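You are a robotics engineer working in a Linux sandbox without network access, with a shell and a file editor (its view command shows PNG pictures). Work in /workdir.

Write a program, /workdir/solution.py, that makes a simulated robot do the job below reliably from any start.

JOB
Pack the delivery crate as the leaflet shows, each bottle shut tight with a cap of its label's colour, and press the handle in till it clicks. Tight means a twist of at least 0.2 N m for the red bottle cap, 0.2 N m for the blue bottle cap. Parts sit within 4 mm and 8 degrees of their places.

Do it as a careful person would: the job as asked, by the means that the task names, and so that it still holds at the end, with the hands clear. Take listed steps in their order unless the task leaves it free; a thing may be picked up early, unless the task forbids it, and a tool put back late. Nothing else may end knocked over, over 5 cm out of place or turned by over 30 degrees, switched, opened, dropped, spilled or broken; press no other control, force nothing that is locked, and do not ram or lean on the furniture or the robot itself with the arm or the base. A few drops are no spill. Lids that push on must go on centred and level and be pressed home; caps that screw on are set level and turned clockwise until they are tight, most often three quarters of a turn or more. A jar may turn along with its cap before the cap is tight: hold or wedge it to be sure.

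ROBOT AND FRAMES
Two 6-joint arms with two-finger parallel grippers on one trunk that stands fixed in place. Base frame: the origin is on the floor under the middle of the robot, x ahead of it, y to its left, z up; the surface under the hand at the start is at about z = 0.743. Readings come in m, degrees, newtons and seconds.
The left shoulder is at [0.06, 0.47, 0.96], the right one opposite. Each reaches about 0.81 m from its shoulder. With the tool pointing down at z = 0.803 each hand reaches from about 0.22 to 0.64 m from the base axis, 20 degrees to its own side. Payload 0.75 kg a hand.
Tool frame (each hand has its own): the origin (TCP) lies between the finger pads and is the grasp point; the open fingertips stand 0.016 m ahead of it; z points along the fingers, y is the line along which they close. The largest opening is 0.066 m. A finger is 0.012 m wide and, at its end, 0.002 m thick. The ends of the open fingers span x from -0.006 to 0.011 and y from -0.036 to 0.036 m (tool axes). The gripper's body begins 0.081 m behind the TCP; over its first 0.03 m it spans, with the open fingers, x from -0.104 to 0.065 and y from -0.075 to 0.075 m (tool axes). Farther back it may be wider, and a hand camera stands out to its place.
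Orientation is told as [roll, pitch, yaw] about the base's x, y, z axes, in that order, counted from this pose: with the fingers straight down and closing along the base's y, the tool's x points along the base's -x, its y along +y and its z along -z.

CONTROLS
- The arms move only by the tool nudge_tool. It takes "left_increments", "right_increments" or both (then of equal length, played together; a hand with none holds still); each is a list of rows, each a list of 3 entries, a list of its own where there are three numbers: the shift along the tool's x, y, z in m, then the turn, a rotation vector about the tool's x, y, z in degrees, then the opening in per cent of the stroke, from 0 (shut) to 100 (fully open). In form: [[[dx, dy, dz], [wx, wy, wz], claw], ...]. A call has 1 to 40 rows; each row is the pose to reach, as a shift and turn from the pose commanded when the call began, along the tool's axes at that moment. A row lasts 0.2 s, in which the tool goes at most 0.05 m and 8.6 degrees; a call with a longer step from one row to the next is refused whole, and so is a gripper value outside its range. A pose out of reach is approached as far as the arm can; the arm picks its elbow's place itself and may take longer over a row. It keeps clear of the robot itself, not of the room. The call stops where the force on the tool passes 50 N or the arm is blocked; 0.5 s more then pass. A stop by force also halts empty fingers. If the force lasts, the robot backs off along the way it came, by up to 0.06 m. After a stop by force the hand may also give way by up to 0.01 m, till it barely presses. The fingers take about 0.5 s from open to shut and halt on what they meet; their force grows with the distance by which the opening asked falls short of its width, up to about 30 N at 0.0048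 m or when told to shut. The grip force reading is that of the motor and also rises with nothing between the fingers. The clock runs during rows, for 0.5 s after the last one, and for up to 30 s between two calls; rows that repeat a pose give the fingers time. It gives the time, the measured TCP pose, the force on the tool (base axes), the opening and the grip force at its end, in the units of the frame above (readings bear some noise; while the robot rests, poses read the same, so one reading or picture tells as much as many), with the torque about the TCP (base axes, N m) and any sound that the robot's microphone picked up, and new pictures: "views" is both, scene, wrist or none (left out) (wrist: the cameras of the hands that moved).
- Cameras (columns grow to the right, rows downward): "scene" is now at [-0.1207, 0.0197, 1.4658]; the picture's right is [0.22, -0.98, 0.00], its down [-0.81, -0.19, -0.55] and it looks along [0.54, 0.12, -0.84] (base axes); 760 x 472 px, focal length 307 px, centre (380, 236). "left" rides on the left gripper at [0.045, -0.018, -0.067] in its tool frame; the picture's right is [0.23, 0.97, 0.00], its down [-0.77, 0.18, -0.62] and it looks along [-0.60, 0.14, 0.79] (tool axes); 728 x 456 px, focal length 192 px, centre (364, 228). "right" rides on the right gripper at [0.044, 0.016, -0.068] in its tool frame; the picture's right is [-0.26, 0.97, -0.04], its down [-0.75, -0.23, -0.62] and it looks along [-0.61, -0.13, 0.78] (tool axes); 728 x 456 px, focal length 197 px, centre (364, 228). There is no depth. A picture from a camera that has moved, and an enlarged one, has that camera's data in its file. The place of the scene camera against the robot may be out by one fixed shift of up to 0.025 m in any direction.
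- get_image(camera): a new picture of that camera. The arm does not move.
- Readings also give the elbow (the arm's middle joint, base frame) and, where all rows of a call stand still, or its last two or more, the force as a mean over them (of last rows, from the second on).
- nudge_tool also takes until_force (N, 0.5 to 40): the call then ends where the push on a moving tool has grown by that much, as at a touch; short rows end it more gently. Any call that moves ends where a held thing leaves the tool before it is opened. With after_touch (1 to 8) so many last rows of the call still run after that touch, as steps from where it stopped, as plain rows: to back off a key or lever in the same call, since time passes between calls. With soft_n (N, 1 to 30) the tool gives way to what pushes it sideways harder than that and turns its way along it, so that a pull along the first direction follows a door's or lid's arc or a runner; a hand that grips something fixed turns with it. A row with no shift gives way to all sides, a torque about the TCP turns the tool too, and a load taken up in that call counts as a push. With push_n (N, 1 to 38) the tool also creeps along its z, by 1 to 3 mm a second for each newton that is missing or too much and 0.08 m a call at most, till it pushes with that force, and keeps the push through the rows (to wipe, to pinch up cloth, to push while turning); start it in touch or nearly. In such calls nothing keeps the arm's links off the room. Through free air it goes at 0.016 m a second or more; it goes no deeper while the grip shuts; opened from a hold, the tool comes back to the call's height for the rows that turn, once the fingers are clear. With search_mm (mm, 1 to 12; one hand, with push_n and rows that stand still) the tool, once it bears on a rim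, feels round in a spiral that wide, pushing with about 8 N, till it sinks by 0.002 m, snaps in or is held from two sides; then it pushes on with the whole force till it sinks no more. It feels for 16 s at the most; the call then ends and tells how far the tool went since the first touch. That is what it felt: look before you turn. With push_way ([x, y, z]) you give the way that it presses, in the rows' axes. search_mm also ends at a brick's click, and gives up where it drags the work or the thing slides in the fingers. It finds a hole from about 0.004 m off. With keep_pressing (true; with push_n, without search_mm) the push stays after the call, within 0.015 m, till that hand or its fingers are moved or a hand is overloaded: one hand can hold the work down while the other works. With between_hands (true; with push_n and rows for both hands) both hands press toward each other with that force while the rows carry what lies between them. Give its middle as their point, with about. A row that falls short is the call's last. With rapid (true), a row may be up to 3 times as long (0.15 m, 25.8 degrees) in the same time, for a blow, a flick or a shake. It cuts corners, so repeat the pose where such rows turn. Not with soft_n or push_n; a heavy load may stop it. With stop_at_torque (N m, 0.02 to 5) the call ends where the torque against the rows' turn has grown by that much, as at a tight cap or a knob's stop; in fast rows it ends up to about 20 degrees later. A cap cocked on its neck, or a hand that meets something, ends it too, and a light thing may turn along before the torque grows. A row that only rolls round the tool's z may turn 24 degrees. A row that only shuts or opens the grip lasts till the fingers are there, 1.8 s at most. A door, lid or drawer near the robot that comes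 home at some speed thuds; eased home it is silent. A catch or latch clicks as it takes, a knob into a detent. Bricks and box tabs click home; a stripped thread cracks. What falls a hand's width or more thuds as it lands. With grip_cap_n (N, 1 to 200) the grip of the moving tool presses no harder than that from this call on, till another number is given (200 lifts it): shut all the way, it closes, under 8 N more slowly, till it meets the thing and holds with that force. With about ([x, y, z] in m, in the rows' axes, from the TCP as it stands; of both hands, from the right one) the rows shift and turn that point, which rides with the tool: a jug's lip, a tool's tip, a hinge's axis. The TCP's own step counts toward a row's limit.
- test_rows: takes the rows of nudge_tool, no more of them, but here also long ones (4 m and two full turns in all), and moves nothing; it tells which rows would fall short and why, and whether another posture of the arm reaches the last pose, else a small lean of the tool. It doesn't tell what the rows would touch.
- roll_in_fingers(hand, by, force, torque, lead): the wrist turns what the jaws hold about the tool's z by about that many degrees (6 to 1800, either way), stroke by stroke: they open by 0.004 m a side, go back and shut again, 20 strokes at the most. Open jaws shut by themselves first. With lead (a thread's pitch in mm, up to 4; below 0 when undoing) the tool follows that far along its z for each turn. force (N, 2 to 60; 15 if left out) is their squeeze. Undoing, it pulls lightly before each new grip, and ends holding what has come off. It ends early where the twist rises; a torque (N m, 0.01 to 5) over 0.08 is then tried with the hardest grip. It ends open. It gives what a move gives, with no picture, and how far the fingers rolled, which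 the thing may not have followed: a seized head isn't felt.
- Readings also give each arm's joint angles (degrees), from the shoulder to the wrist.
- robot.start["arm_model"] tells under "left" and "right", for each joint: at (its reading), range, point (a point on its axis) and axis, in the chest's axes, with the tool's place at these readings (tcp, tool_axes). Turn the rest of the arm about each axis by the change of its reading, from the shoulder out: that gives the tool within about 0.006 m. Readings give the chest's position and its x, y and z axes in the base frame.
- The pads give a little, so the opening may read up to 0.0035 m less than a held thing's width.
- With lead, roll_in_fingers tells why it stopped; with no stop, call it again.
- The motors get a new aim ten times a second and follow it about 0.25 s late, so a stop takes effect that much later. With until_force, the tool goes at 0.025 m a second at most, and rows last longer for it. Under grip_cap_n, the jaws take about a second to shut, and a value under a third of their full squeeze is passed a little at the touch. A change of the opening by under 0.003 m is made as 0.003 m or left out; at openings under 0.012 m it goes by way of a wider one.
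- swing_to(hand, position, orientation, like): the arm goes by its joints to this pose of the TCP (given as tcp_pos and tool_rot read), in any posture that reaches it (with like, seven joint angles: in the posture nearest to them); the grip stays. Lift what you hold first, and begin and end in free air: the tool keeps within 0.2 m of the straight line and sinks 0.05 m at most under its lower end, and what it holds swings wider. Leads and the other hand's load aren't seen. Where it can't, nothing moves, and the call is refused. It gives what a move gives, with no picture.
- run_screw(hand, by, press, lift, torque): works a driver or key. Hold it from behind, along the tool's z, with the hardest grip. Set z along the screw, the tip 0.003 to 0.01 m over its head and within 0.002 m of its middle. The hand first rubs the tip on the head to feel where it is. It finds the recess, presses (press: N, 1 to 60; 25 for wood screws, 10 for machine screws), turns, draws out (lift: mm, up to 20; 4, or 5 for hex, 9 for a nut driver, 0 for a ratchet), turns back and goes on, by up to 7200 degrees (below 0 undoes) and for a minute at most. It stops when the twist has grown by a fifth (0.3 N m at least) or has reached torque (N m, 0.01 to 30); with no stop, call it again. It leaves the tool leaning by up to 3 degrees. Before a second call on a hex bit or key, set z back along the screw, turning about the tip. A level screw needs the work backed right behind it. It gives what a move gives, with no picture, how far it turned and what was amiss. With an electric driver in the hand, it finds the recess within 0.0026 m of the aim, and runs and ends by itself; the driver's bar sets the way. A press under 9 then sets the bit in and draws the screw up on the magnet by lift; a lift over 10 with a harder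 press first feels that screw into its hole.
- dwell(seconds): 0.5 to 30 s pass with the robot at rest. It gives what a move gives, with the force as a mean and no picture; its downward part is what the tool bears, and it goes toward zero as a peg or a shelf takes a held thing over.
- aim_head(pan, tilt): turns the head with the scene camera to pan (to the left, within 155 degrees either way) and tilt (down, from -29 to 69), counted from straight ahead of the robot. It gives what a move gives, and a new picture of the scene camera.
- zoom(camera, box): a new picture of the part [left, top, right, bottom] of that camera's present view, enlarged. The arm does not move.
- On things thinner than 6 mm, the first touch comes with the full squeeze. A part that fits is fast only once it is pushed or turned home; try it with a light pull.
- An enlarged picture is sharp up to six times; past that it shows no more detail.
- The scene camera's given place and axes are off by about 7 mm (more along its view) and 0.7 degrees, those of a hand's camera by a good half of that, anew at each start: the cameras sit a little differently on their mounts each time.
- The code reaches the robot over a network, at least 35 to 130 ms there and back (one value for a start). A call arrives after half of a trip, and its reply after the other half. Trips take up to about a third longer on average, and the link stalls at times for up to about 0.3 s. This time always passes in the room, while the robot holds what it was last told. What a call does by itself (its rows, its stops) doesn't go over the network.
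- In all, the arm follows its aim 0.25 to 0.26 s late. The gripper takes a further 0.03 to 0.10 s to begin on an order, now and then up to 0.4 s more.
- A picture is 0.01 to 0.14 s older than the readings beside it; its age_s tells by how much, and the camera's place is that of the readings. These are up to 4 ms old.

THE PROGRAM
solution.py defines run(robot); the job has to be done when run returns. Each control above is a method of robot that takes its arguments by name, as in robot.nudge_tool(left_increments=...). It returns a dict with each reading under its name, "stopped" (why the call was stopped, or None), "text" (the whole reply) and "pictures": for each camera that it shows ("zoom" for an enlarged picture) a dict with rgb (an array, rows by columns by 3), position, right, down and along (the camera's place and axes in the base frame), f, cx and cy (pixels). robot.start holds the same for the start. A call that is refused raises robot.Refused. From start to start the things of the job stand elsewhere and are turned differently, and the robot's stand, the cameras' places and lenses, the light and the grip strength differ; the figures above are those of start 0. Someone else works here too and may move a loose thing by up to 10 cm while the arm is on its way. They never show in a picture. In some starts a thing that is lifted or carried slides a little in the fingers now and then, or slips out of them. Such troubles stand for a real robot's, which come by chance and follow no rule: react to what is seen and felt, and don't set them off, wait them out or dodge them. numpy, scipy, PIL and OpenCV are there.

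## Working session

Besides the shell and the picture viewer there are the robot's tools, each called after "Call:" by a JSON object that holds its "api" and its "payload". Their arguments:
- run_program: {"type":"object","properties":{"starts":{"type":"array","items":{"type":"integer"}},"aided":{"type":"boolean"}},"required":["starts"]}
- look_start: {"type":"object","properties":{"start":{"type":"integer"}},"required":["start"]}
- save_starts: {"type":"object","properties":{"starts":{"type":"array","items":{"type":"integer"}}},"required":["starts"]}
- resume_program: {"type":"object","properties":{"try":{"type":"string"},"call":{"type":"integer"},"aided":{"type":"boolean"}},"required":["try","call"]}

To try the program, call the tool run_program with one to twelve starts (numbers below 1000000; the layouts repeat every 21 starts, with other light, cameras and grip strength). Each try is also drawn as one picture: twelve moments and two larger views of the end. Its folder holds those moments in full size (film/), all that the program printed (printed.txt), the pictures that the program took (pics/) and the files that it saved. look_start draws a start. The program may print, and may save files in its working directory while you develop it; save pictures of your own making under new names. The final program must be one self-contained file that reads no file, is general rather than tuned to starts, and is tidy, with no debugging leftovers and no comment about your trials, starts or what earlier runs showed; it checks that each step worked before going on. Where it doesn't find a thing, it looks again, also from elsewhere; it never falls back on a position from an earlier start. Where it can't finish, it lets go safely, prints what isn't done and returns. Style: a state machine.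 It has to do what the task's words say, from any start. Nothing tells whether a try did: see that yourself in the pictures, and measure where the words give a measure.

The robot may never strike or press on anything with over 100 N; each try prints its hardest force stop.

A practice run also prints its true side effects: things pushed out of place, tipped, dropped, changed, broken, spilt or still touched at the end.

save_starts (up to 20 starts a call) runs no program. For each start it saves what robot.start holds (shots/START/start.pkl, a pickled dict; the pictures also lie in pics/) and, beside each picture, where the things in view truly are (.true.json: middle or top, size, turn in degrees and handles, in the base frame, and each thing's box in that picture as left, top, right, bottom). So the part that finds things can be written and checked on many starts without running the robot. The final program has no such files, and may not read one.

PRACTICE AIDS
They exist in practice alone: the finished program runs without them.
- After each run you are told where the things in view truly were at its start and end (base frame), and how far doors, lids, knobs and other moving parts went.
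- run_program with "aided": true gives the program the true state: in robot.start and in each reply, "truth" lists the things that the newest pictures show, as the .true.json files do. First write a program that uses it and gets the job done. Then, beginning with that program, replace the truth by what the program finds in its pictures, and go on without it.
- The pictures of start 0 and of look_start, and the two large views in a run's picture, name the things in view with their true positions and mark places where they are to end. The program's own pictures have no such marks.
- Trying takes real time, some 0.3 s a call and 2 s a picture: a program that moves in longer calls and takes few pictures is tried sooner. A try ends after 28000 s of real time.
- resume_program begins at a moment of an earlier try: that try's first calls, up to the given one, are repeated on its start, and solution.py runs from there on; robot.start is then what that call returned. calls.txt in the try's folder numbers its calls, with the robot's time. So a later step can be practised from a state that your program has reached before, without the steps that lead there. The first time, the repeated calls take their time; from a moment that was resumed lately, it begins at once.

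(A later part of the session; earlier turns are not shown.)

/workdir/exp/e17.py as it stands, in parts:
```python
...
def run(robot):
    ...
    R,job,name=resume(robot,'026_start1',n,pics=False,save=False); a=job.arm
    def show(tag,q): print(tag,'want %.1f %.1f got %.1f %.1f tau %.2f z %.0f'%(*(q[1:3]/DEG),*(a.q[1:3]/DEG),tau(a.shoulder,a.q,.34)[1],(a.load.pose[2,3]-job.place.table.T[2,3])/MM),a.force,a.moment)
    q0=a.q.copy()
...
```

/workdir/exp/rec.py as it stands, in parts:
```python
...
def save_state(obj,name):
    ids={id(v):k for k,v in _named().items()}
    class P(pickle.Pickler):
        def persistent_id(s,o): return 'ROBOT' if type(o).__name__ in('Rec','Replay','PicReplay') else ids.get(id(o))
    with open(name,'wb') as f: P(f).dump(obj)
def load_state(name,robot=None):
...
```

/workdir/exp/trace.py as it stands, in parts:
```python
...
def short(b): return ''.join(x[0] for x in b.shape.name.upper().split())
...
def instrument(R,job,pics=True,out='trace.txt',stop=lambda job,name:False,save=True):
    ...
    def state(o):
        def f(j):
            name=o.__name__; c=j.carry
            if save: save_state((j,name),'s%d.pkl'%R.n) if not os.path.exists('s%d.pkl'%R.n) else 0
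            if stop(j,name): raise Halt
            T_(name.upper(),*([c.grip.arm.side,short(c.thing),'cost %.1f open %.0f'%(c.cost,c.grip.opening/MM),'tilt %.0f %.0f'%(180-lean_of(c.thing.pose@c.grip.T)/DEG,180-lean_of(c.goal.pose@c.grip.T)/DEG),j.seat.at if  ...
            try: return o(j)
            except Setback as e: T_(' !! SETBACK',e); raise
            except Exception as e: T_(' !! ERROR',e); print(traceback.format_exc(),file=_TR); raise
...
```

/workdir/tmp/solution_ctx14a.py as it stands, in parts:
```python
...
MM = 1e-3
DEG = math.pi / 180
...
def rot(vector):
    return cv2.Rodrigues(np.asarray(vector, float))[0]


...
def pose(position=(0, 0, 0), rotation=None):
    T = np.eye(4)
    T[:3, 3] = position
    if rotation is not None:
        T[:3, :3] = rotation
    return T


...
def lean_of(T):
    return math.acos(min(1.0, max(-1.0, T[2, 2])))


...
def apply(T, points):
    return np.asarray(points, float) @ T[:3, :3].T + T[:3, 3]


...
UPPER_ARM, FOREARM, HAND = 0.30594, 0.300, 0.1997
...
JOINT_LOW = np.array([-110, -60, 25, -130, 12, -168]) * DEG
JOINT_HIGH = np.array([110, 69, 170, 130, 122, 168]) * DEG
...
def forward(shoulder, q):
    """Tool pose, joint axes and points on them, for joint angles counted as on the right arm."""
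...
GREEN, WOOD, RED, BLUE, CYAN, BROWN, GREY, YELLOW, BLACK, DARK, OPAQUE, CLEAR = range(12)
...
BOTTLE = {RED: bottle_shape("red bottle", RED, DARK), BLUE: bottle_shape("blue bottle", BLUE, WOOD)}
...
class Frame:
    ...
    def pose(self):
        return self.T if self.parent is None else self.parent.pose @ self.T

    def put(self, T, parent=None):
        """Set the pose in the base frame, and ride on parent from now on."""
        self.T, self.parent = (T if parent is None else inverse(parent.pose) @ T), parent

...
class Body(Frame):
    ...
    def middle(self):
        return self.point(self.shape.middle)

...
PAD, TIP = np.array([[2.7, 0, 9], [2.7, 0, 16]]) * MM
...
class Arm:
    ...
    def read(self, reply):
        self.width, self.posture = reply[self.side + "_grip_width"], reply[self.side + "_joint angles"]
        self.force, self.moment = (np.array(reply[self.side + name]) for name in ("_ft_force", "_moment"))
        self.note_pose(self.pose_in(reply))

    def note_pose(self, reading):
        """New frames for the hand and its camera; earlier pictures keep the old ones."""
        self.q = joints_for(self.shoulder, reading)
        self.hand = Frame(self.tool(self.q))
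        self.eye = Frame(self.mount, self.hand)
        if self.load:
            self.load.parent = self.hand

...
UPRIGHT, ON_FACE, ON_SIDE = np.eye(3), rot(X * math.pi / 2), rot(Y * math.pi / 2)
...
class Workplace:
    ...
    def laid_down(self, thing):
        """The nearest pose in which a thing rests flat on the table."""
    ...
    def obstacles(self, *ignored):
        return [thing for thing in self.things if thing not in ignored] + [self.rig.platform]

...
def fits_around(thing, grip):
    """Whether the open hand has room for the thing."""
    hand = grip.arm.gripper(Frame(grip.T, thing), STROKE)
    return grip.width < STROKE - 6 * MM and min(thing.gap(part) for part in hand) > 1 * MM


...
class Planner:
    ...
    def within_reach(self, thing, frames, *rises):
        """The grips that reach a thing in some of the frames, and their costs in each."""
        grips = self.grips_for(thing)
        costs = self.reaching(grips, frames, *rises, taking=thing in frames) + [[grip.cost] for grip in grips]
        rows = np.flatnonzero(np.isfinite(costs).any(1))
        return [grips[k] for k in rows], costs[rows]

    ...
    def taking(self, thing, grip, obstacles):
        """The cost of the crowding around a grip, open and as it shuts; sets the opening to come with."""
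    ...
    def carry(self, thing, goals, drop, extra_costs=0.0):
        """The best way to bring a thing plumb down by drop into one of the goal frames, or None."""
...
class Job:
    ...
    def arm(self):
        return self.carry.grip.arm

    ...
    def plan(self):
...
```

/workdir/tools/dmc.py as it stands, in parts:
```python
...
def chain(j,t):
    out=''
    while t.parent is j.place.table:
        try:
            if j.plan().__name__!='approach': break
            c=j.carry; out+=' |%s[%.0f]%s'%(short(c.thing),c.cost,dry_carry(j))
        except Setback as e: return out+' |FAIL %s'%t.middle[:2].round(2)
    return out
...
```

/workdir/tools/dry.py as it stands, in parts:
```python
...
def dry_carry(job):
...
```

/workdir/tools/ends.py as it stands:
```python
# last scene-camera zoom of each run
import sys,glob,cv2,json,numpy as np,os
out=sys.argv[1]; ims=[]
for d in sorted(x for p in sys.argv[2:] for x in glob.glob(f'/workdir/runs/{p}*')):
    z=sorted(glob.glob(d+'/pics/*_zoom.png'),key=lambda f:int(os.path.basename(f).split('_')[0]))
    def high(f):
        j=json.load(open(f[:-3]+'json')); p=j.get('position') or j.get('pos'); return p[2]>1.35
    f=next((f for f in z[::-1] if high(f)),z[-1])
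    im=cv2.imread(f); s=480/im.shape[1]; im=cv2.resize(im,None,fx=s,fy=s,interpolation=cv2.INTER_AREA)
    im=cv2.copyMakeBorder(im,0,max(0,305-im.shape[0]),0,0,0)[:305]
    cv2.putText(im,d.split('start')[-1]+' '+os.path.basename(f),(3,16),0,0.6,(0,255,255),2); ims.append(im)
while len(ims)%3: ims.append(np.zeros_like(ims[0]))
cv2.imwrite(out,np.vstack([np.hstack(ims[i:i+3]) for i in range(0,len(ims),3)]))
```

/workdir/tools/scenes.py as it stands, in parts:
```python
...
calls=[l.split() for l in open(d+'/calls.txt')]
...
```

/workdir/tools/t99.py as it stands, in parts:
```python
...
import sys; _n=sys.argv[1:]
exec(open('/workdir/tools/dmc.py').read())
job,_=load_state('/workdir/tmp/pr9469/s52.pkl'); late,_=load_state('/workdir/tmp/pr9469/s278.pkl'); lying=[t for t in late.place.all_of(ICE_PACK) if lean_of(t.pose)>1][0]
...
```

View /workdir/tmp/t4.png

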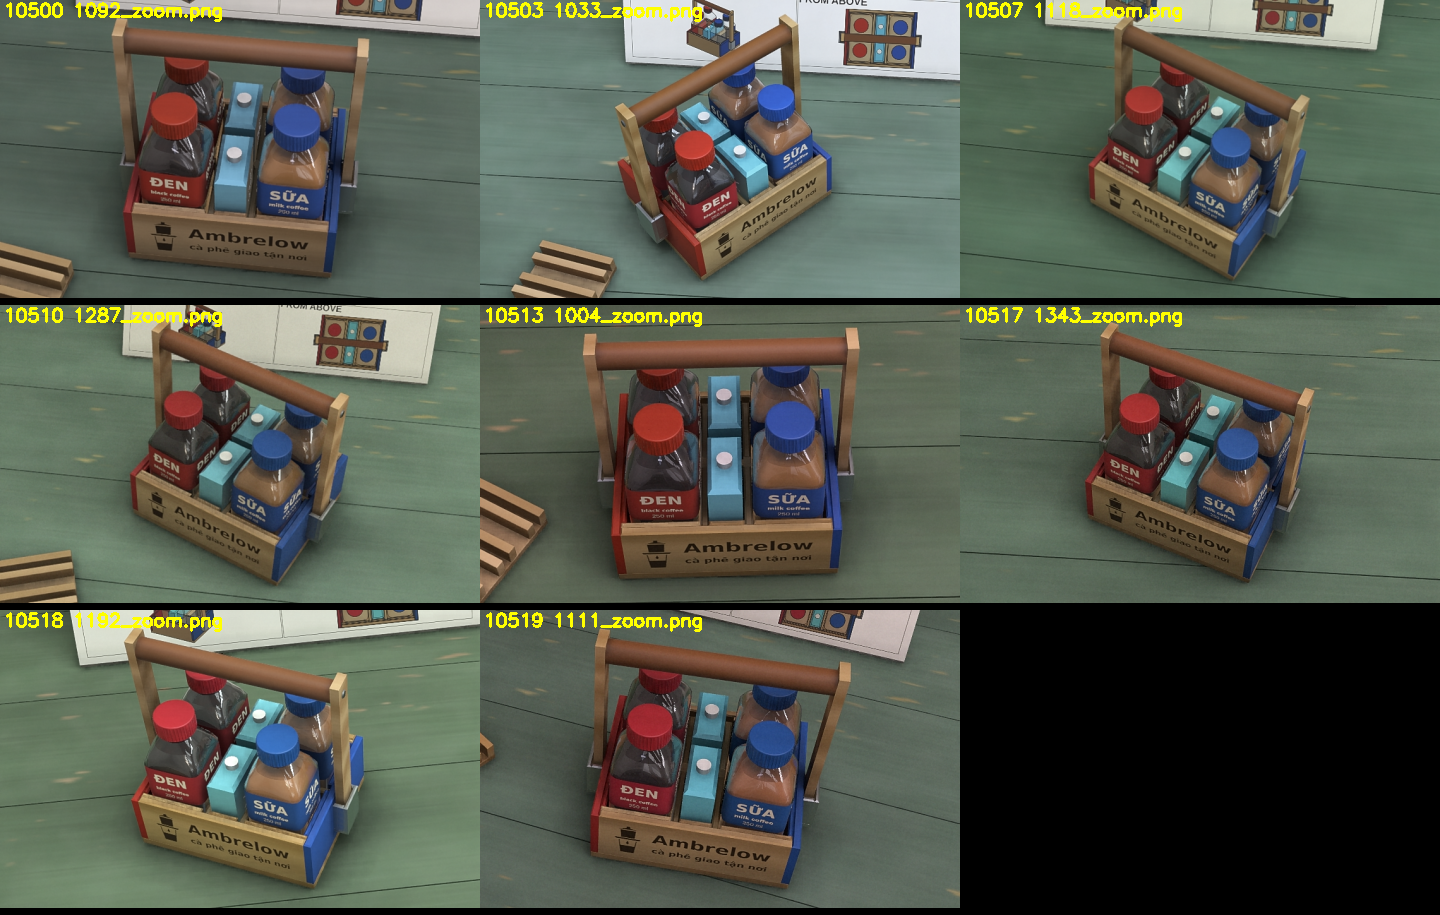

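```bash
cd /workdir; python3 - <<'E'
L=[l.split() for l in open('/workdir/runs/079_start10517/calls.txt')]
for i in range(60,len(L)-5):
    if all(l[3]=='zoom' for l in L[i:i+5]): print(L[i])
E
sed -n 1,6p tools/scenes.py | cut -c1-200
```

```text
['165', '227.2', 's', 'zoom']
['456', '560.5', 's', 'zoom']
['457', '561.1', 's', 'zoom']
# scenes.py out run t0 t1 [which]: the program's pictures between two robot times (which: scene = high camera only, all)
import sys,glob,cv2,json,numpy as np,os
out,run,t0,t1=sys.argv[1],sys.argv[2],float(sys.argv[3]),float(sys.argv[4]); which=(sys.argv[5:] or ['scene'])[0]
d=f'/workdir/runs/{run}'; fs=sorted(glob.glob(d+'/pics/*.png'),key=lambda f:int(os.path.basename(f).split('_')[0]))
calls=[l.split() for l in open(d+'/calls.txt')]
pc=[c for c in calls if c[3] in('zoom','get_image','aim_head')]
```

```bash
cd /workdir && python3 tools/scenes.py tmp/t5.png 079_start10517 520 590 scene && python3 -c "
import cv2; im=cv2.imread('/workdir/tmp/t5.png'); s=min(1,1400/im.shape[1],900/im.shape[0]); cv2.imwrite('/workdir/tmp/t6.png',cv2.resize(im,None,fx=s,fy=s,interpolation=cv2.INTER_AREA))"
```

```text
558 558
```

View /workdir/tmp/t6.png

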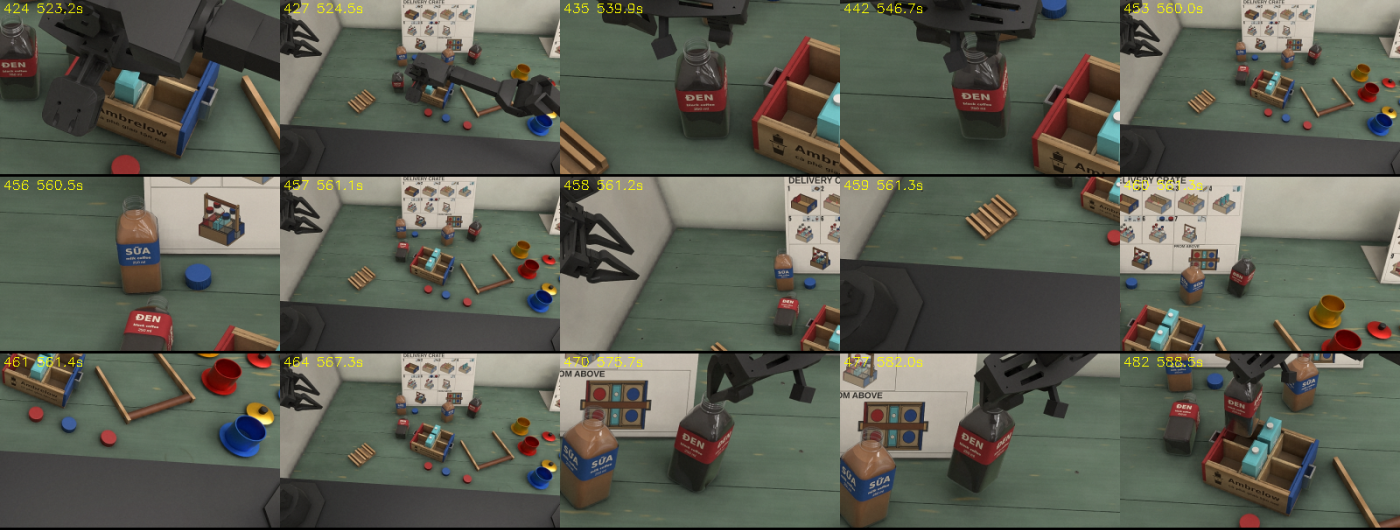

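```bash
cd /workdir && rm -rf runs/*/pics; md5sum solution.py tmp/solution_ctx14a.py
```

```text
8e93cda28d606649514c83c8951b3f90  solution.py
8e93cda28d606649514c83c8951b3f90  tmp/solution_ctx14a.py
```

Call:
{"api": "run_program", "payload": {"starts": [10508,10509,10515,10520,10501,10505,10512,10516]}}

```text
start 10508: the program ran to its end; ended at 1294 s after 1114 calls; force stops 0; side effects: none; picture: runs/080_start10508/film.png
truly, at the start (base frame, m): long divider middle [0.474, 0.322, 0.766], turned -110.0 degrees; short divider middle [0.435, 0.336, 0.766], turned 70.0 degrees; ice pack middle [0.686, 0.198, 0.784], turned -112.0 degrees; short divider middle [0.396, 0.351, 0.766], turned -110.0 degrees; ice pack middle [0.651, 0.297, 0.784], turned 4.0 degrees; black coffee bottle middle [0.655, -0.054, 0.806], turned 112.0 degrees; black coffee bottle middle [0.546, -0.164, 0.806], turned -92.0 degrees; milk coffee bottle middle [0.632, 0.035, 0.806], turned -133.0 degrees; milk coffee bottle middle [0.325, -0.023, 0.806], turned -104.0 degrees; red bottle cap middle [0.63, 0.152, 0.743], turned 143.0 degrees; red bottle cap middle [0.368, 0.163, 0.743], turned -96.0 degrees; blue bottle cap middle [0.283, -0.087, 0.743], turned -35.0 degrees; blue bottle cap middle [0.373, 0.075, 0.743], turned -50.0 degrees; carrying handle middle [0.391, -0.189, 0.744], turned -103.0 degrees; slotted stand middle [0.435, 0.336, 0.744], turned -110.0 degrees; delivery crate middle [0.496, 0.079, 0.768], turned -97.0 degrees
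truly, at the end (base frame, m): ice pack middle [0.529, 0.075, 0.794], turned -98.0 degrees; ice pack middle [0.465, 0.084, 0.794], turned 82.0 degrees; black coffee bottle middle [0.471, 0.133, 0.816], turned 79.0 degrees; black coffee bottle middle [0.535, 0.124, 0.816], turned -10.0 degrees; milk coffee bottle middle [0.457, 0.034, 0.816], turned 170.0 degrees; milk coffee bottle middle [0.521, 0.025, 0.816], turned -98.0 degrees; red bottle cap middle [0.471, 0.133, 0.882], turned -137.0 degrees; red bottle cap middle [0.535, 0.124, 0.882], turned 117.0 degrees; blue bottle cap middle [0.457, 0.034, 0.882], turned -90.0 degrees; blue bottle cap middle [0.521, 0.025, 0.882], turned -178.0 degrees; carrying handle middle [0.496, 0.079, 0.853], turned 82.0 degrees; blue drip filter middle [0.288, -0.349, 0.765], turned -114.0 degrees; red drip filter middle [0.421, -0.373, 0.765], turned -72.0 degrees; gold filter lid middle [0.269, -0.437, 0.748], turned -70.0 degrees; slotted stand middle [0.433, 0.337, 0.744], turned -110.0 degrees; blue filter lid middle [0.411, -0.501, 0.748], turned -69.0 degrees
the blue cap is tight at 0.53 N m
the blue cap is tight at 0.54 N m
the red cap is tight at 0.66 N m
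the red cap is tight at 0.56 N m
the handle has clicked in
the crate is packed

start 10509: the program ran to its end; ended at 1405 s after 1267 calls; force stops 0; side effects: none; picture: runs/080_start10509/film.png
truly, at the start (base frame, m): long divider middle [0.508, 0.28, 0.779], turned 110.0 degrees; short divider middle [0.486, 0.264, 0.779], turned 110.0 degrees; ice pack middle [0.616, -0.28, 0.796], turned 140.0 degrees; short divider middle [0.43, 0.252, 0.779], turned 110.0 degrees; ice pack middle [0.677, 0.131, 0.796], turned 12.0 degrees; black coffee bottle middle [0.633, 0.331, 0.818], turned -135.0 degrees; black coffee bottle middle [0.544, -0.205, 0.818], turned 70.0 degrees; milk coffee bottle middle [0.638, -0.018, 0.818], turned 159.0 degrees; milk coffee bottle middle [0.508, -0.352, 0.818], turned -94.0 degrees; red bottle cap middle [0.598, -0.133, 0.755], turned -120.0 degrees; red bottle cap middle [0.338, 0.014, 0.755], turned -139.0 degrees; blue bottle cap middle [0.326, -0.109, 0.755], turned 119.0 degrees; blue bottle cap middle [0.341, 0.094, 0.755], turned -101.0 degrees; carrying handle middle [0.377, -0.265, 0.757], turned -95.0 degrees; locking peg middle [0.286, -0.631, 0.756], turned -111.0 degrees; blue filter lid middle [0.411, -0.57, 0.761], turned -74.0 degrees
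truly, at the end (base frame, m): ice pack middle [0.526, 0.037, 0.806], turned 67.0 degrees; ice pack middle [0.467, 0.061, 0.806], turned 68.0 degrees; black coffee bottle middle [0.545, 0.081, 0.828], turned -115.0 degrees; black coffee bottle middle [0.486, 0.106, 0.828], turned 154.0 degrees; milk coffee bottle middle [0.448, 0.016, 0.828], turned 154.0 degrees; milk coffee bottle middle [0.507, -0.009, 0.828], turned -115.0 degrees; red bottle cap middle [0.486, 0.106, 0.893], turned 149.0 degrees; red bottle cap middle [0.545, 0.081, 0.893], turned -169.0 degrees; blue bottle cap middle [0.507, -0.009, 0.893], turned -32.0 degrees; blue bottle cap middle [0.448, 0.016, 0.893], turned -103.0 degrees; carrying handle middle [0.496, 0.049, 0.864], turned 67.0 degrees; blue drip filter middle [0.281, -0.432, 0.775], turned -113.0 degrees; red drip filter middle [0.409, -0.444, 0.775], turned -96.0 degrees; gold filter lid middle [0.289, -0.523, 0.761], turned -60.0 degrees; blue filter lid middle [0.411, -0.57, 0.761], turned -74.0 degrees; slotted stand middle [0.466, 0.265, 0.757], turned -70.0 degrees
approach: the short divider is not where it was
sink: the short divider does not go home
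the blue cap is tight at 0.51 N m
the red cap is tight at 0.54 N m
the blue cap is tight at 0.63 N m
the red cap is tight at 0.53 N m
the handle has clicked in
the crate is packed

start 10515: the program ran to its end; ended at 528 s after 436 calls; force stops 0; side effects: none; picture: runs/080_start10515/film.png
truly, at the start (base frame, m): long divider middle [0.41, 0.238, 0.761], turned 88.0 degrees; short divider middle [0.371, 0.239, 0.761], turned 88.0 degrees; ice pack middle [0.539, -0.348, 0.778], turned -9.0 degrees; short divider middle [0.35, 0.234, 0.761], turned 87.0 degrees; ice pack middle [0.627, 0.14, 0.778], turned -99.0 degrees; black coffee bottle middle [0.667, -0.078, 0.799], turned 154.0 degrees; black coffee bottle middle [0.541, 0.283, 0.799], turned -87.0 degrees; milk coffee bottle middle [0.544, -0.231, 0.799], turned 58.0 degrees; milk coffee bottle middle [0.386, -0.125, 0.799], turned -148.0 degrees; red bottle cap middle [0.565, 0.165, 0.739], turned -8.0 degrees; red bottle cap middle [0.336, 0.112, 0.739], turned 114.0 degrees; blue bottle cap middle [0.379, 0.034, 0.739], turned -123.0 degrees; blue bottle cap middle [0.327, -0.026, 0.739], turned 20.0 degrees; carrying handle middle [0.363, -0.281, 0.74], turned -96.0 degrees; delivery crate middle [0.516, 0.005, 0.763], turned -127.0 degrees; slotted stand middle [0.371, 0.239, 0.74], turned -92.0 degrees
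truly, at the end (base frame, m): long divider middle [0.517, 0.008, 0.765], turned -126.0 degrees; short divider middle [0.507, -0.006, 0.765], turned 144.0 degrees; ice pack middle [0.492, 0.025, 0.788], turned 54.0 degrees; short divider middle [0.527, 0.022, 0.765], turned -36.0 degrees; ice pack middle [0.542, -0.01, 0.788], turned -128.0 degrees; black coffee bottle middle [0.665, -0.043, 0.757], turned 164.0 degrees; black coffee bottle middle [0.569, 0.029, 0.809], turned -36.0 degrees; milk coffee bottle middle [0.544, -0.231, 0.799], turned 58.0 degrees; milk coffee bottle middle [0.386, -0.125, 0.799], turned -148.0 degrees; red bottle cap middle [0.565, 0.165, 0.739], turned -8.0 degrees; red bottle cap middle [0.336, 0.112, 0.739], turned 114.0 degrees; blue bottle cap middle [0.379, 0.034, 0.739], turned -123.0 degrees; blue bottle cap middle [0.327, -0.026, 0.739], turned 20.0 degrees; carrying handle middle [0.363, -0.281, 0.74], turned -96.0 degrees; blue drip filter middle [0.31, -0.445, 0.762], turned -96.0 degrees; red drip filter middle [0.459, -0.468, 0.762], turned -104.0 degrees
bring: the right arm was stopped: stopped in row 9 (right hand): the held thing left the tool; the commanded pose is now the measured one
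plan: no hand can bring the red bottle
plan: no hand can bring the red bottle
plan: no hand can bring the red bottle
plan: no hand can bring the red bottle
plan: no hand can bring the red bottle
not done: red bottle, blue bottle, blue bottle, red cap, red cap, blue cap, blue cap, handle

start 10520: the program ran to its end; ended at 1224 s after 1067 calls; force stops 0; side effects: none; picture: runs/080_start10520/film.png
truly, at the start (base frame, m): long divider middle [0.475, 0.278, 0.762], turned 86.0 degrees; short divider middle [0.438, 0.281, 0.762], turned 86.0 degrees; ice pack middle [0.632, -0.346, 0.778], turned -88.0 degrees; short divider middle [0.4, 0.284, 0.762], turned 86.0 degrees; ice pack middle [0.712, 0.17, 0.778], turned 34.0 degrees; black coffee bottle middle [0.594, 0.364, 0.798], turned -125.0 degrees; black coffee bottle middle [0.677, -0.262, 0.798], turned -1.0 degrees; milk coffee bottle middle [0.357, -0.048, 0.798], turned 81.0 degrees; milk coffee bottle middle [0.597, -0.11, 0.798], turned -151.0 degrees; red bottle cap middle [0.314, 0.047, 0.741], turned 90.0 degrees; red bottle cap middle [0.608, 0.252, 0.741], turned -152.0 degrees; blue bottle cap middle [0.547, -0.204, 0.741], turned 83.0 degrees; blue bottle cap middle [0.356, 0.114, 0.741], turned -172.0 degrees; carrying handle middle [0.345, -0.208, 0.742], turned -95.0 degrees; slotted stand middle [0.438, 0.281, 0.742], turned -94.0 degrees; delivery crate middle [0.5, 0.073, 0.764], turned -92.0 degrees
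truly, at the end (base frame, m): long divider middle [0.5, 0.072, 0.766], turned 88.0 degrees; ice pack middle [0.472, 0.073, 0.787], turned 88.0 degrees; ice pack middle [0.53, 0.071, 0.787], turned 88.0 degrees; black coffee bottle middle [0.531, 0.117, 0.807], turned 176.0 degrees; black coffee bottle middle [0.473, 0.12, 0.807], turned 88.0 degrees; milk coffee bottle middle [0.529, 0.027, 0.807], turned 86.0 degrees; milk coffee bottle middle [0.469, 0.029, 0.807], turned -94.0 degrees; red bottle cap middle [0.531, 0.117, 0.867], turned 6.0 degrees; red bottle cap middle [0.473, 0.12, 0.867], turned 111.0 degrees; blue bottle cap middle [0.469, 0.029, 0.867], turned -17.0 degrees; blue bottle cap middle [0.529, 0.027, 0.867], turned 42.0 degrees; carrying handle middle [0.5, 0.073, 0.84], turned 88.0 degrees; red drip filter middle [0.378, -0.384, 0.76], turned -100.0 degrees; blue drip filter middle [0.275, -0.366, 0.76], turned -100.0 degrees; blue filter lid middle [0.347, -0.507, 0.747], turned -72.0 degrees; gold filter lid middle [0.232, -0.463, 0.747], turned -66.0 degrees
the blue cap is tight at 0.83 N m
the blue cap is tight at 0.87 N m
the red cap is tight at 0.71 N m
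the red cap is tight at 0.52 N m
the handle has clicked in
the crate is packed

start 10501: the program ran to its end; ended at 1278 s after 1096 calls; force stops 0; side effects: none; picture: runs/080_start10501/film.png
truly, at the start (base frame, m): long divider middle [0.448, 0.368, 0.777], turned 105.0 degrees; short divider middle [0.406, 0.357, 0.777], turned 105.0 degrees; ice pack middle [0.597, -0.172, 0.795], turned 27.0 degrees; short divider middle [0.364, 0.346, 0.777], turned 105.0 degrees; ice pack middle [0.555, -0.292, 0.795], turned 161.0 degrees; black coffee bottle middle [0.671, 0.17, 0.818], turned 15.0 degrees; black coffee bottle middle [0.681, -0.125, 0.818], turned -81.0 degrees; milk coffee bottle middle [0.653, 0.02, 0.818], turned 153.0 degrees; milk coffee bottle middle [0.612, 0.342, 0.818], turned 130.0 degrees; red bottle cap middle [0.336, 0.035, 0.753], turned 28.0 degrees; red bottle cap middle [0.388, 0.237, 0.753], turned 63.0 degrees; blue bottle cap middle [0.289, -0.184, 0.753], turned -21.0 degrees; blue bottle cap middle [0.538, 0.219, 0.753], turned 165.0 degrees; carrying handle middle [0.425, -0.2, 0.754], turned -89.0 degrees; delivery crate middle [0.482, 0.066, 0.779], turned -78.0 degrees; slotted stand middle [0.406, 0.357, 0.754], turned -75.0 degrees
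truly, at the end (base frame, m): long divider middle [0.482, 0.065, 0.781], turned 101.0 degrees; short divider middle [0.478, 0.083, 0.781], turned 11.0 degrees; ice pack middle [0.449, 0.058, 0.806], turned -79.0 degrees; short divider middle [0.486, 0.048, 0.781], turned 11.0 degrees; ice pack middle [0.514, 0.072, 0.806], turned 101.0 degrees; black coffee bottle middle [0.504, 0.123, 0.829], turned 10.0 degrees; black coffee bottle middle [0.438, 0.11, 0.829], turned -82.0 degrees; milk coffee bottle middle [0.458, 0.008, 0.829], turned -169.0 degrees; milk coffee bottle middle [0.525, 0.022, 0.829], turned 101.0 degrees; red bottle cap middle [0.504, 0.123, 0.897], turned -79.0 degrees; red bottle cap middle [0.438, 0.11, 0.897], turned -82.0 degrees; blue bottle cap middle [0.458, 0.008, 0.897], turned 139.0 degrees; blue bottle cap middle [0.525, 0.022, 0.897], turned 102.0 degrees; carrying handle middle [0.481, 0.066, 0.866], turned 101.0 degrees; blue drip filter middle [0.311, -0.398, 0.774], turned -112.0 degrees; red drip filter middle [0.463, -0.378, 0.774], turned -67.0 degrees
the blue cap is tight at 1.32 N m
the blue cap is tight at 1.15 N m
the red cap is tight at 1.12 N m
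the red cap is tight at 0.95 N m
the handle has clicked in
the crate is packed

start 10505: the program ran to its end; ended at 1212 s after 1024 calls; force stops 0; side effects: none; picture: runs/080_start10505/film.png
truly, at the start (base frame, m): long divider middle [0.379, 0.267, 0.764], turned 85.0 degrees; short divider middle [0.337, 0.271, 0.764], turned 85.0 degrees; ice pack middle [0.59, 0.318, 0.782], turned -164.0 degrees; short divider middle [0.314, 0.27, 0.764], turned 88.0 degrees; ice pack middle [0.564, -0.221, 0.782], turned -56.0 degrees; black coffee bottle middle [0.585, 0.203, 0.804], turned 44.0 degrees; black coffee bottle middle [0.534, -0.327, 0.804], turned -178.0 degrees; milk coffee bottle middle [0.566, -0.117, 0.804], turned -174.0 degrees; milk coffee bottle middle [0.573, 0.016, 0.804], turned -156.0 degrees; red bottle cap middle [0.314, 0.109, 0.741], turned -34.0 degrees; red bottle cap middle [0.313, -0.03, 0.741], turned 25.0 degrees; blue bottle cap middle [0.488, 0.183, 0.741], turned 7.0 degrees; blue bottle cap middle [0.28, 0.155, 0.741], turned -165.0 degrees; carrying handle middle [0.326, -0.205, 0.742], turned -95.0 degrees; delivery crate middle [0.439, 0.031, 0.767], turned -95.0 degrees; slotted stand middle [0.337, 0.271, 0.742], turned -95.0 degrees
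truly, at the end (base frame, m): short divider middle [0.437, 0.013, 0.769], turned 174.0 degrees; ice pack middle [0.472, 0.027, 0.793], turned -96.0 degrees; short divider middle [0.44, 0.048, 0.769], turned -6.0 degrees; ice pack middle [0.406, 0.035, 0.793], turned -96.0 degrees; black coffee bottle middle [0.476, 0.077, 0.815], turned -6.0 degrees; black coffee bottle middle [0.412, 0.083, 0.815], turned -97.0 degrees; milk coffee bottle middle [0.466, -0.022, 0.815], turned 172.0 degrees; milk coffee bottle middle [0.401, -0.016, 0.815], turned 171.0 degrees; red bottle cap middle [0.476, 0.077, 0.881], turned -74.0 degrees; red bottle cap middle [0.412, 0.083, 0.881], turned -33.0 degrees; blue bottle cap middle [0.466, -0.022, 0.881], turned -3.0 degrees; blue bottle cap middle [0.401, -0.016, 0.881], turned 37.0 degrees; carrying handle middle [0.439, 0.031, 0.851], turned 84.0 degrees; red drip filter middle [0.39, -0.404, 0.762], turned -72.0 degrees; blue drip filter middle [0.232, -0.365, 0.762], turned -120.0 degrees; slotted stand middle [0.332, 0.272, 0.742], turned -94.0 degrees
the blue cap is tight at 0.82 N m
the red cap is tight at 0.50 N m
the blue cap is tight at 0.82 N m
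the red cap is tight at 0.94 N m
the handle has clicked in
the crate is packed

start 10512: the program ran to its end; ended at 1192 s after 1036 calls; force stops 0; side effects: none; picture: runs/080_start10512/film.png
truly, at the start (base frame, m): long divider middle [0.374, 0.38, 0.776], turned 111.0 degrees; short divider middle [0.356, 0.368, 0.776], turned 114.0 degrees; ice pack middle [0.632, 0.024, 0.791], turned 63.0 degrees; short divider middle [0.323, 0.353, 0.776], turned 114.0 degrees; ice pack middle [0.475, 0.329, 0.791], turned -61.0 degrees; black coffee bottle middle [0.703, 0.23, 0.811], turned -156.0 degrees; black coffee bottle middle [0.367, 0.205, 0.811], turned 56.0 degrees; milk coffee bottle middle [0.544, 0.431, 0.811], turned -170.0 degrees; milk coffee bottle middle [0.659, -0.115, 0.811], turned -73.0 degrees; red bottle cap middle [0.447, -0.029, 0.755], turned 130.0 degrees; red bottle cap middle [0.404, 0.053, 0.755], turned -4.0 degrees; blue bottle cap middle [0.684, 0.096, 0.755], turned -81.0 degrees; blue bottle cap middle [0.367, 0.002, 0.755], turned -71.0 degrees; carrying handle middle [0.468, -0.17, 0.756], turned -83.0 degrees; slotted stand middle [0.356, 0.368, 0.756], turned -66.0 degrees; delivery crate middle [0.53, 0.194, 0.778], turned -116.0 degrees
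truly, at the end (base frame, m): ice pack middle [0.462, 0.21, 0.801], turned 60.0 degrees; short divider middle [0.494, 0.208, 0.779], turned 150.0 degrees; ice pack middle [0.512, 0.18, 0.801], turned -120.0 degrees; black coffee bottle middle [0.484, 0.248, 0.82], turned 146.0 degrees; black coffee bottle middle [0.534, 0.219, 0.82], turned 58.0 degrees; milk coffee bottle middle [0.489, 0.142, 0.82], turned 148.0 degrees; milk coffee bottle middle [0.439, 0.171, 0.82], turned -33.0 degrees; red bottle cap middle [0.484, 0.248, 0.879], turned 84.0 degrees; red bottle cap middle [0.534, 0.219, 0.879], turned -50.0 degrees; blue bottle cap middle [0.439, 0.171, 0.879], turned -69.0 degrees; blue bottle cap middle [0.489, 0.142, 0.879], turned -87.0 degrees; carrying handle middle [0.486, 0.195, 0.853], turned -120.0 degrees; slotted stand middle [0.355, 0.367, 0.756], turned -67.0 degrees; blue drip filter middle [0.449, -0.32, 0.775], turned -83.0 degrees; gold filter lid middle [0.455, -0.417, 0.761], turned -114.0 degrees; locking peg middle [0.494, -0.507, 0.755], turned -81.0 degrees
the blue cap is tight at 0.57 N m
the red cap is tight at 0.63 N m
the blue cap is tight at 0.75 N m
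the red cap is tight at 0.90 N m
the handle has clicked in
the crate is packed

start 10516: the program ran to its end; ended at 1381 s after 1179 calls; force stops 0; side effects: none; picture: runs/080_start10516/film.png
truly, at the start (base frame, m): long divider middle [0.366, 0.328, 0.759], turned 82.0 degrees; short divider middle [0.312, 0.342, 0.765], turned 75.0 degrees; ice pack middle [0.53, 0.37, 0.781], turned -148.0 degrees; short divider middle [0.276, 0.352, 0.765], turned 75.0 degrees; ice pack middle [0.638, -0.189, 0.781], turned 33.0 degrees; black coffee bottle middle [0.431, 0.326, 0.8], turned -56.0 degrees; black coffee bottle middle [0.29, 0.076, 0.8], turned -90.0 degrees; milk coffee bottle middle [0.513, 0.489, 0.8], turned 2.0 degrees; milk coffee bottle middle [0.562, 0.187, 0.8], turned -110.0 degrees; red bottle cap middle [0.299, 0.212, 0.744], turned -68.0 degrees; red bottle cap middle [0.25, 0.159, 0.744], turned -160.0 degrees; blue bottle cap middle [0.283, 0.486, 0.744], turned 68.0 degrees; blue bottle cap middle [0.514, -0.242, 0.744], turned -13.0 degrees; carrying handle middle [0.401, -0.139, 0.745], turned -90.0 degrees; delivery crate middle [0.44, 0.158, 0.767], turned -80.0 degrees; slotted stand middle [0.312, 0.342, 0.745], turned -105.0 degrees
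truly, at the end (base frame, m): long divider middle [0.44, 0.157, 0.769], turned -80.0 degrees; short divider middle [0.443, 0.142, 0.769], turned -170.0 degrees; ice pack middle [0.469, 0.163, 0.79], turned -80.0 degrees; short divider middle [0.437, 0.173, 0.769], turned -170.0 degrees; ice pack middle [0.412, 0.152, 0.79], turned 100.0 degrees; black coffee bottle middle [0.404, 0.196, 0.81], turned 7.0 degrees; black coffee bottle middle [0.461, 0.207, 0.81], turned 8.0 degrees; milk coffee bottle middle [0.477, 0.119, 0.81], turned -82.0 degrees; milk coffee bottle middle [0.419, 0.109, 0.81], turned -82.0 degrees; red bottle cap middle [0.404, 0.196, 0.869], turned 116.0 degrees; red bottle cap middle [0.461, 0.207, 0.869], turned 69.0 degrees; blue bottle cap middle [0.477, 0.119, 0.869], turned -5.0 degrees; blue bottle cap middle [0.419, 0.109, 0.869], turned -86.0 degrees; carrying handle middle [0.44, 0.158, 0.842], turned 100.0 degrees; blue drip filter middle [0.346, -0.31, 0.767], turned -98.0 degrees; gold filter lid middle [0.391, -0.411, 0.75], turned -59.0 degrees
grasp: the right arm was stopped: stopped in row 3 (right hand): the held thing left the tool; the commanded pose is now the measured one
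grasp: the right arm was stopped: stopped in row 3 (right hand): the held thing left the tool; the commanded pose is now the measured one
bring: the left arm was stopped: stopped in row 15 (left hand): the held thing left the tool; the commanded pose is now the measured one
the blue cap is tight at 0.63 N m
the blue cap is tight at 0.55 N m
the red cap is tight at 0.53 N m
the red cap is tight at 0.65 N m
the handle has clicked in
the crate is packed
```

```bash
cd /workdir && md5sum solution.py; python3 tools/ends.py tmp/t7.png 080_; cat tools/t96.py | head -40; tail -45 runs/080_start10515/calls.txt | grep nudge | tail -3
```

```text
8e93cda28d606649514c83c8951b3f90  solution.py
# t96.py run last_call : pseudo-replay of an unaided run (needs save_starts of it); states go to tmp/pr<start>/
exec(open('/workdir/tools/picreplay.py').read())
run,last=sys.argv[1],int(sys.argv[2]); s=run.split('start')[1]
os.makedirs(f'/workdir/tmp/pr{s}',exist_ok=True); os.chdir(f'/workdir/tmp/pr{s}')
R,job=pic_replay(run,pickle.load(open(f'/workdir/shots/{s}/start.pkl','rb')),stop=lambda j,n:R.n>=last); drive(R,job)
408 505.0 s nudge_tool
409 509.1 s nudge_tool
410 510.5 s nudge_tool
```

View /workdir/tmp/t7.png

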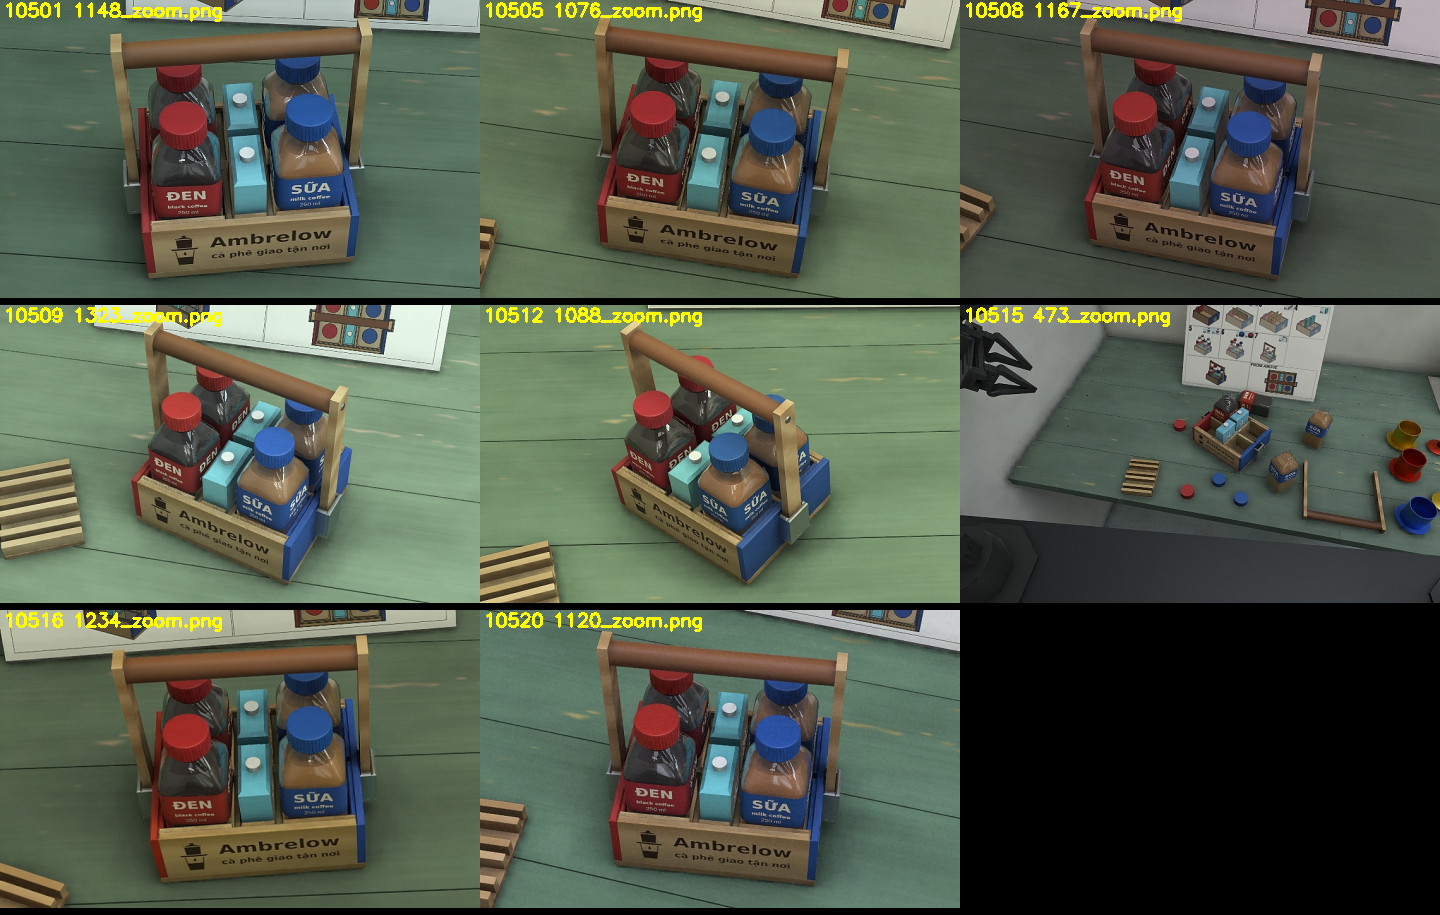

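Call:
{"api": "save_starts", "payload": {"starts": [10515]}}

```text
shots/10515: start.pkl, pics/000_scene.true.json, pics/000_right.true.json, pics/000_left.true.json
```

```bash
cd /workdir && export OMP_NUM_THREADS=1 && timeout 560 python3 tools/t96.py 080_start10515 424 > tmp/x1.txt 2>&1; tail -3 tmp/x1.txt | cut -c1-200; tail -16 tmp/pr10515/trace.txt | cut -c1-140; ls -t tmp/pr10515 | head -4
```

```text
  (picture order differs at 313 zoom )
312 !! gone H [360.0 -284.0 742.0]
312 !! gone BB [383.0 -129.0 800.0]
s234.pkl
s221.pkl
s219.pkl
s213.pkl
tail: cannot open 'tmp/pr10515/trace.txt' for reading: No such file or directory
```

```bash
cd /workdir && export OMP_NUM_THREADS=1 && cat > tmp/t136.py <<'E'
import sys; sys.argv=['x']
exec(open('/workdir/tools/dmc.py').read())
job,_=load_state('/workdir/tmp/j15.pkl'); w=job.place
while job.plan().__name__=='approach':
    t=job.carry.thing
    if t.shape is BOTTLE[RED] and t.middle[0]>.64: break
    dry_carry(job)
print([short(s.thing) for s in job.seats if s.done])
R=rot(Z*164*DEG)@ON_FACE; print(R[:,2]); t.put(pose(np.r_[.665,-.043,0]-R@t.shape.middle*t.scale,R),w.table); t.put(w.laid_down(t),w.table)
for a in job.rig.arms: a.note_pose(forward(a.shoulder,a.home)[0])
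save_state((job,''),'/workdir/tmp/dmc/10515.pkl')
grips,costs=job.planner.within_reach(t,[t],0,.03); print(len(grips),'HAND',HAND,JOINT_LOW/DEG,JOINT_HIGH/DEG)
for k in np.argsort(costs[:,0])[:12]:
    g=grips[k]; T=t.pose@g.T
    print(g.arm.side,apply(g.T,PAD)/MM,'tilt %.0f'%(180-lean_of(T)/DEG),'%.1f'%costs[k,0],fits_around(t,g),'%.1f %.1f'%(job.planner.taking(t,g,[w.rig.platform]),job.planner.taking(t,g,w.obstacles(t))))
print(chain(job,t))
E
python3 tmp/t136.py
```

```text
['LD', 'SD', 'SD', 'IP', 'IP', 'RB']
[0.28 0.96 0.  ]
0 HAND 0.1997 [-110.  -60.   25. -130.   12. -168.] [110.  69. 170. 130. 122. 168.]
 |FAIL [ 0.66 -0.04]
```

```bash
cd /workdir && md5sum solution.py tmp/solution_ctx14a.py && python3 -m py_compile solution.py && wc -l solution.py && grep -nE "open\(|pickle|truth|np\.load|imread|imwrite|\.save\(" solution.py | head; awk 'length>140' solution.py | wc -l; ls runs | tail -18
```

```text
8e93cda28d606649514c83c8951b3f90  solution.py
8e93cda28d606649514c83c8951b3f90  tmp/solution_ctx14a.py
2487 solution.py
1994:        def in_the_open(q):
2008:        first, last = (in_the_open(q) if sidestep else q for q in (arm.q, end))
0
077_start8
078_start7
079_start10500
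079_start10503
079_start10507
079_start10510
079_start10513
079_start10517
079_start10518
079_start10519
080_start10501
080_start10505
080_start10508
080_start10509
080_start10512
080_start10515
080_start10516
080_start10520
```

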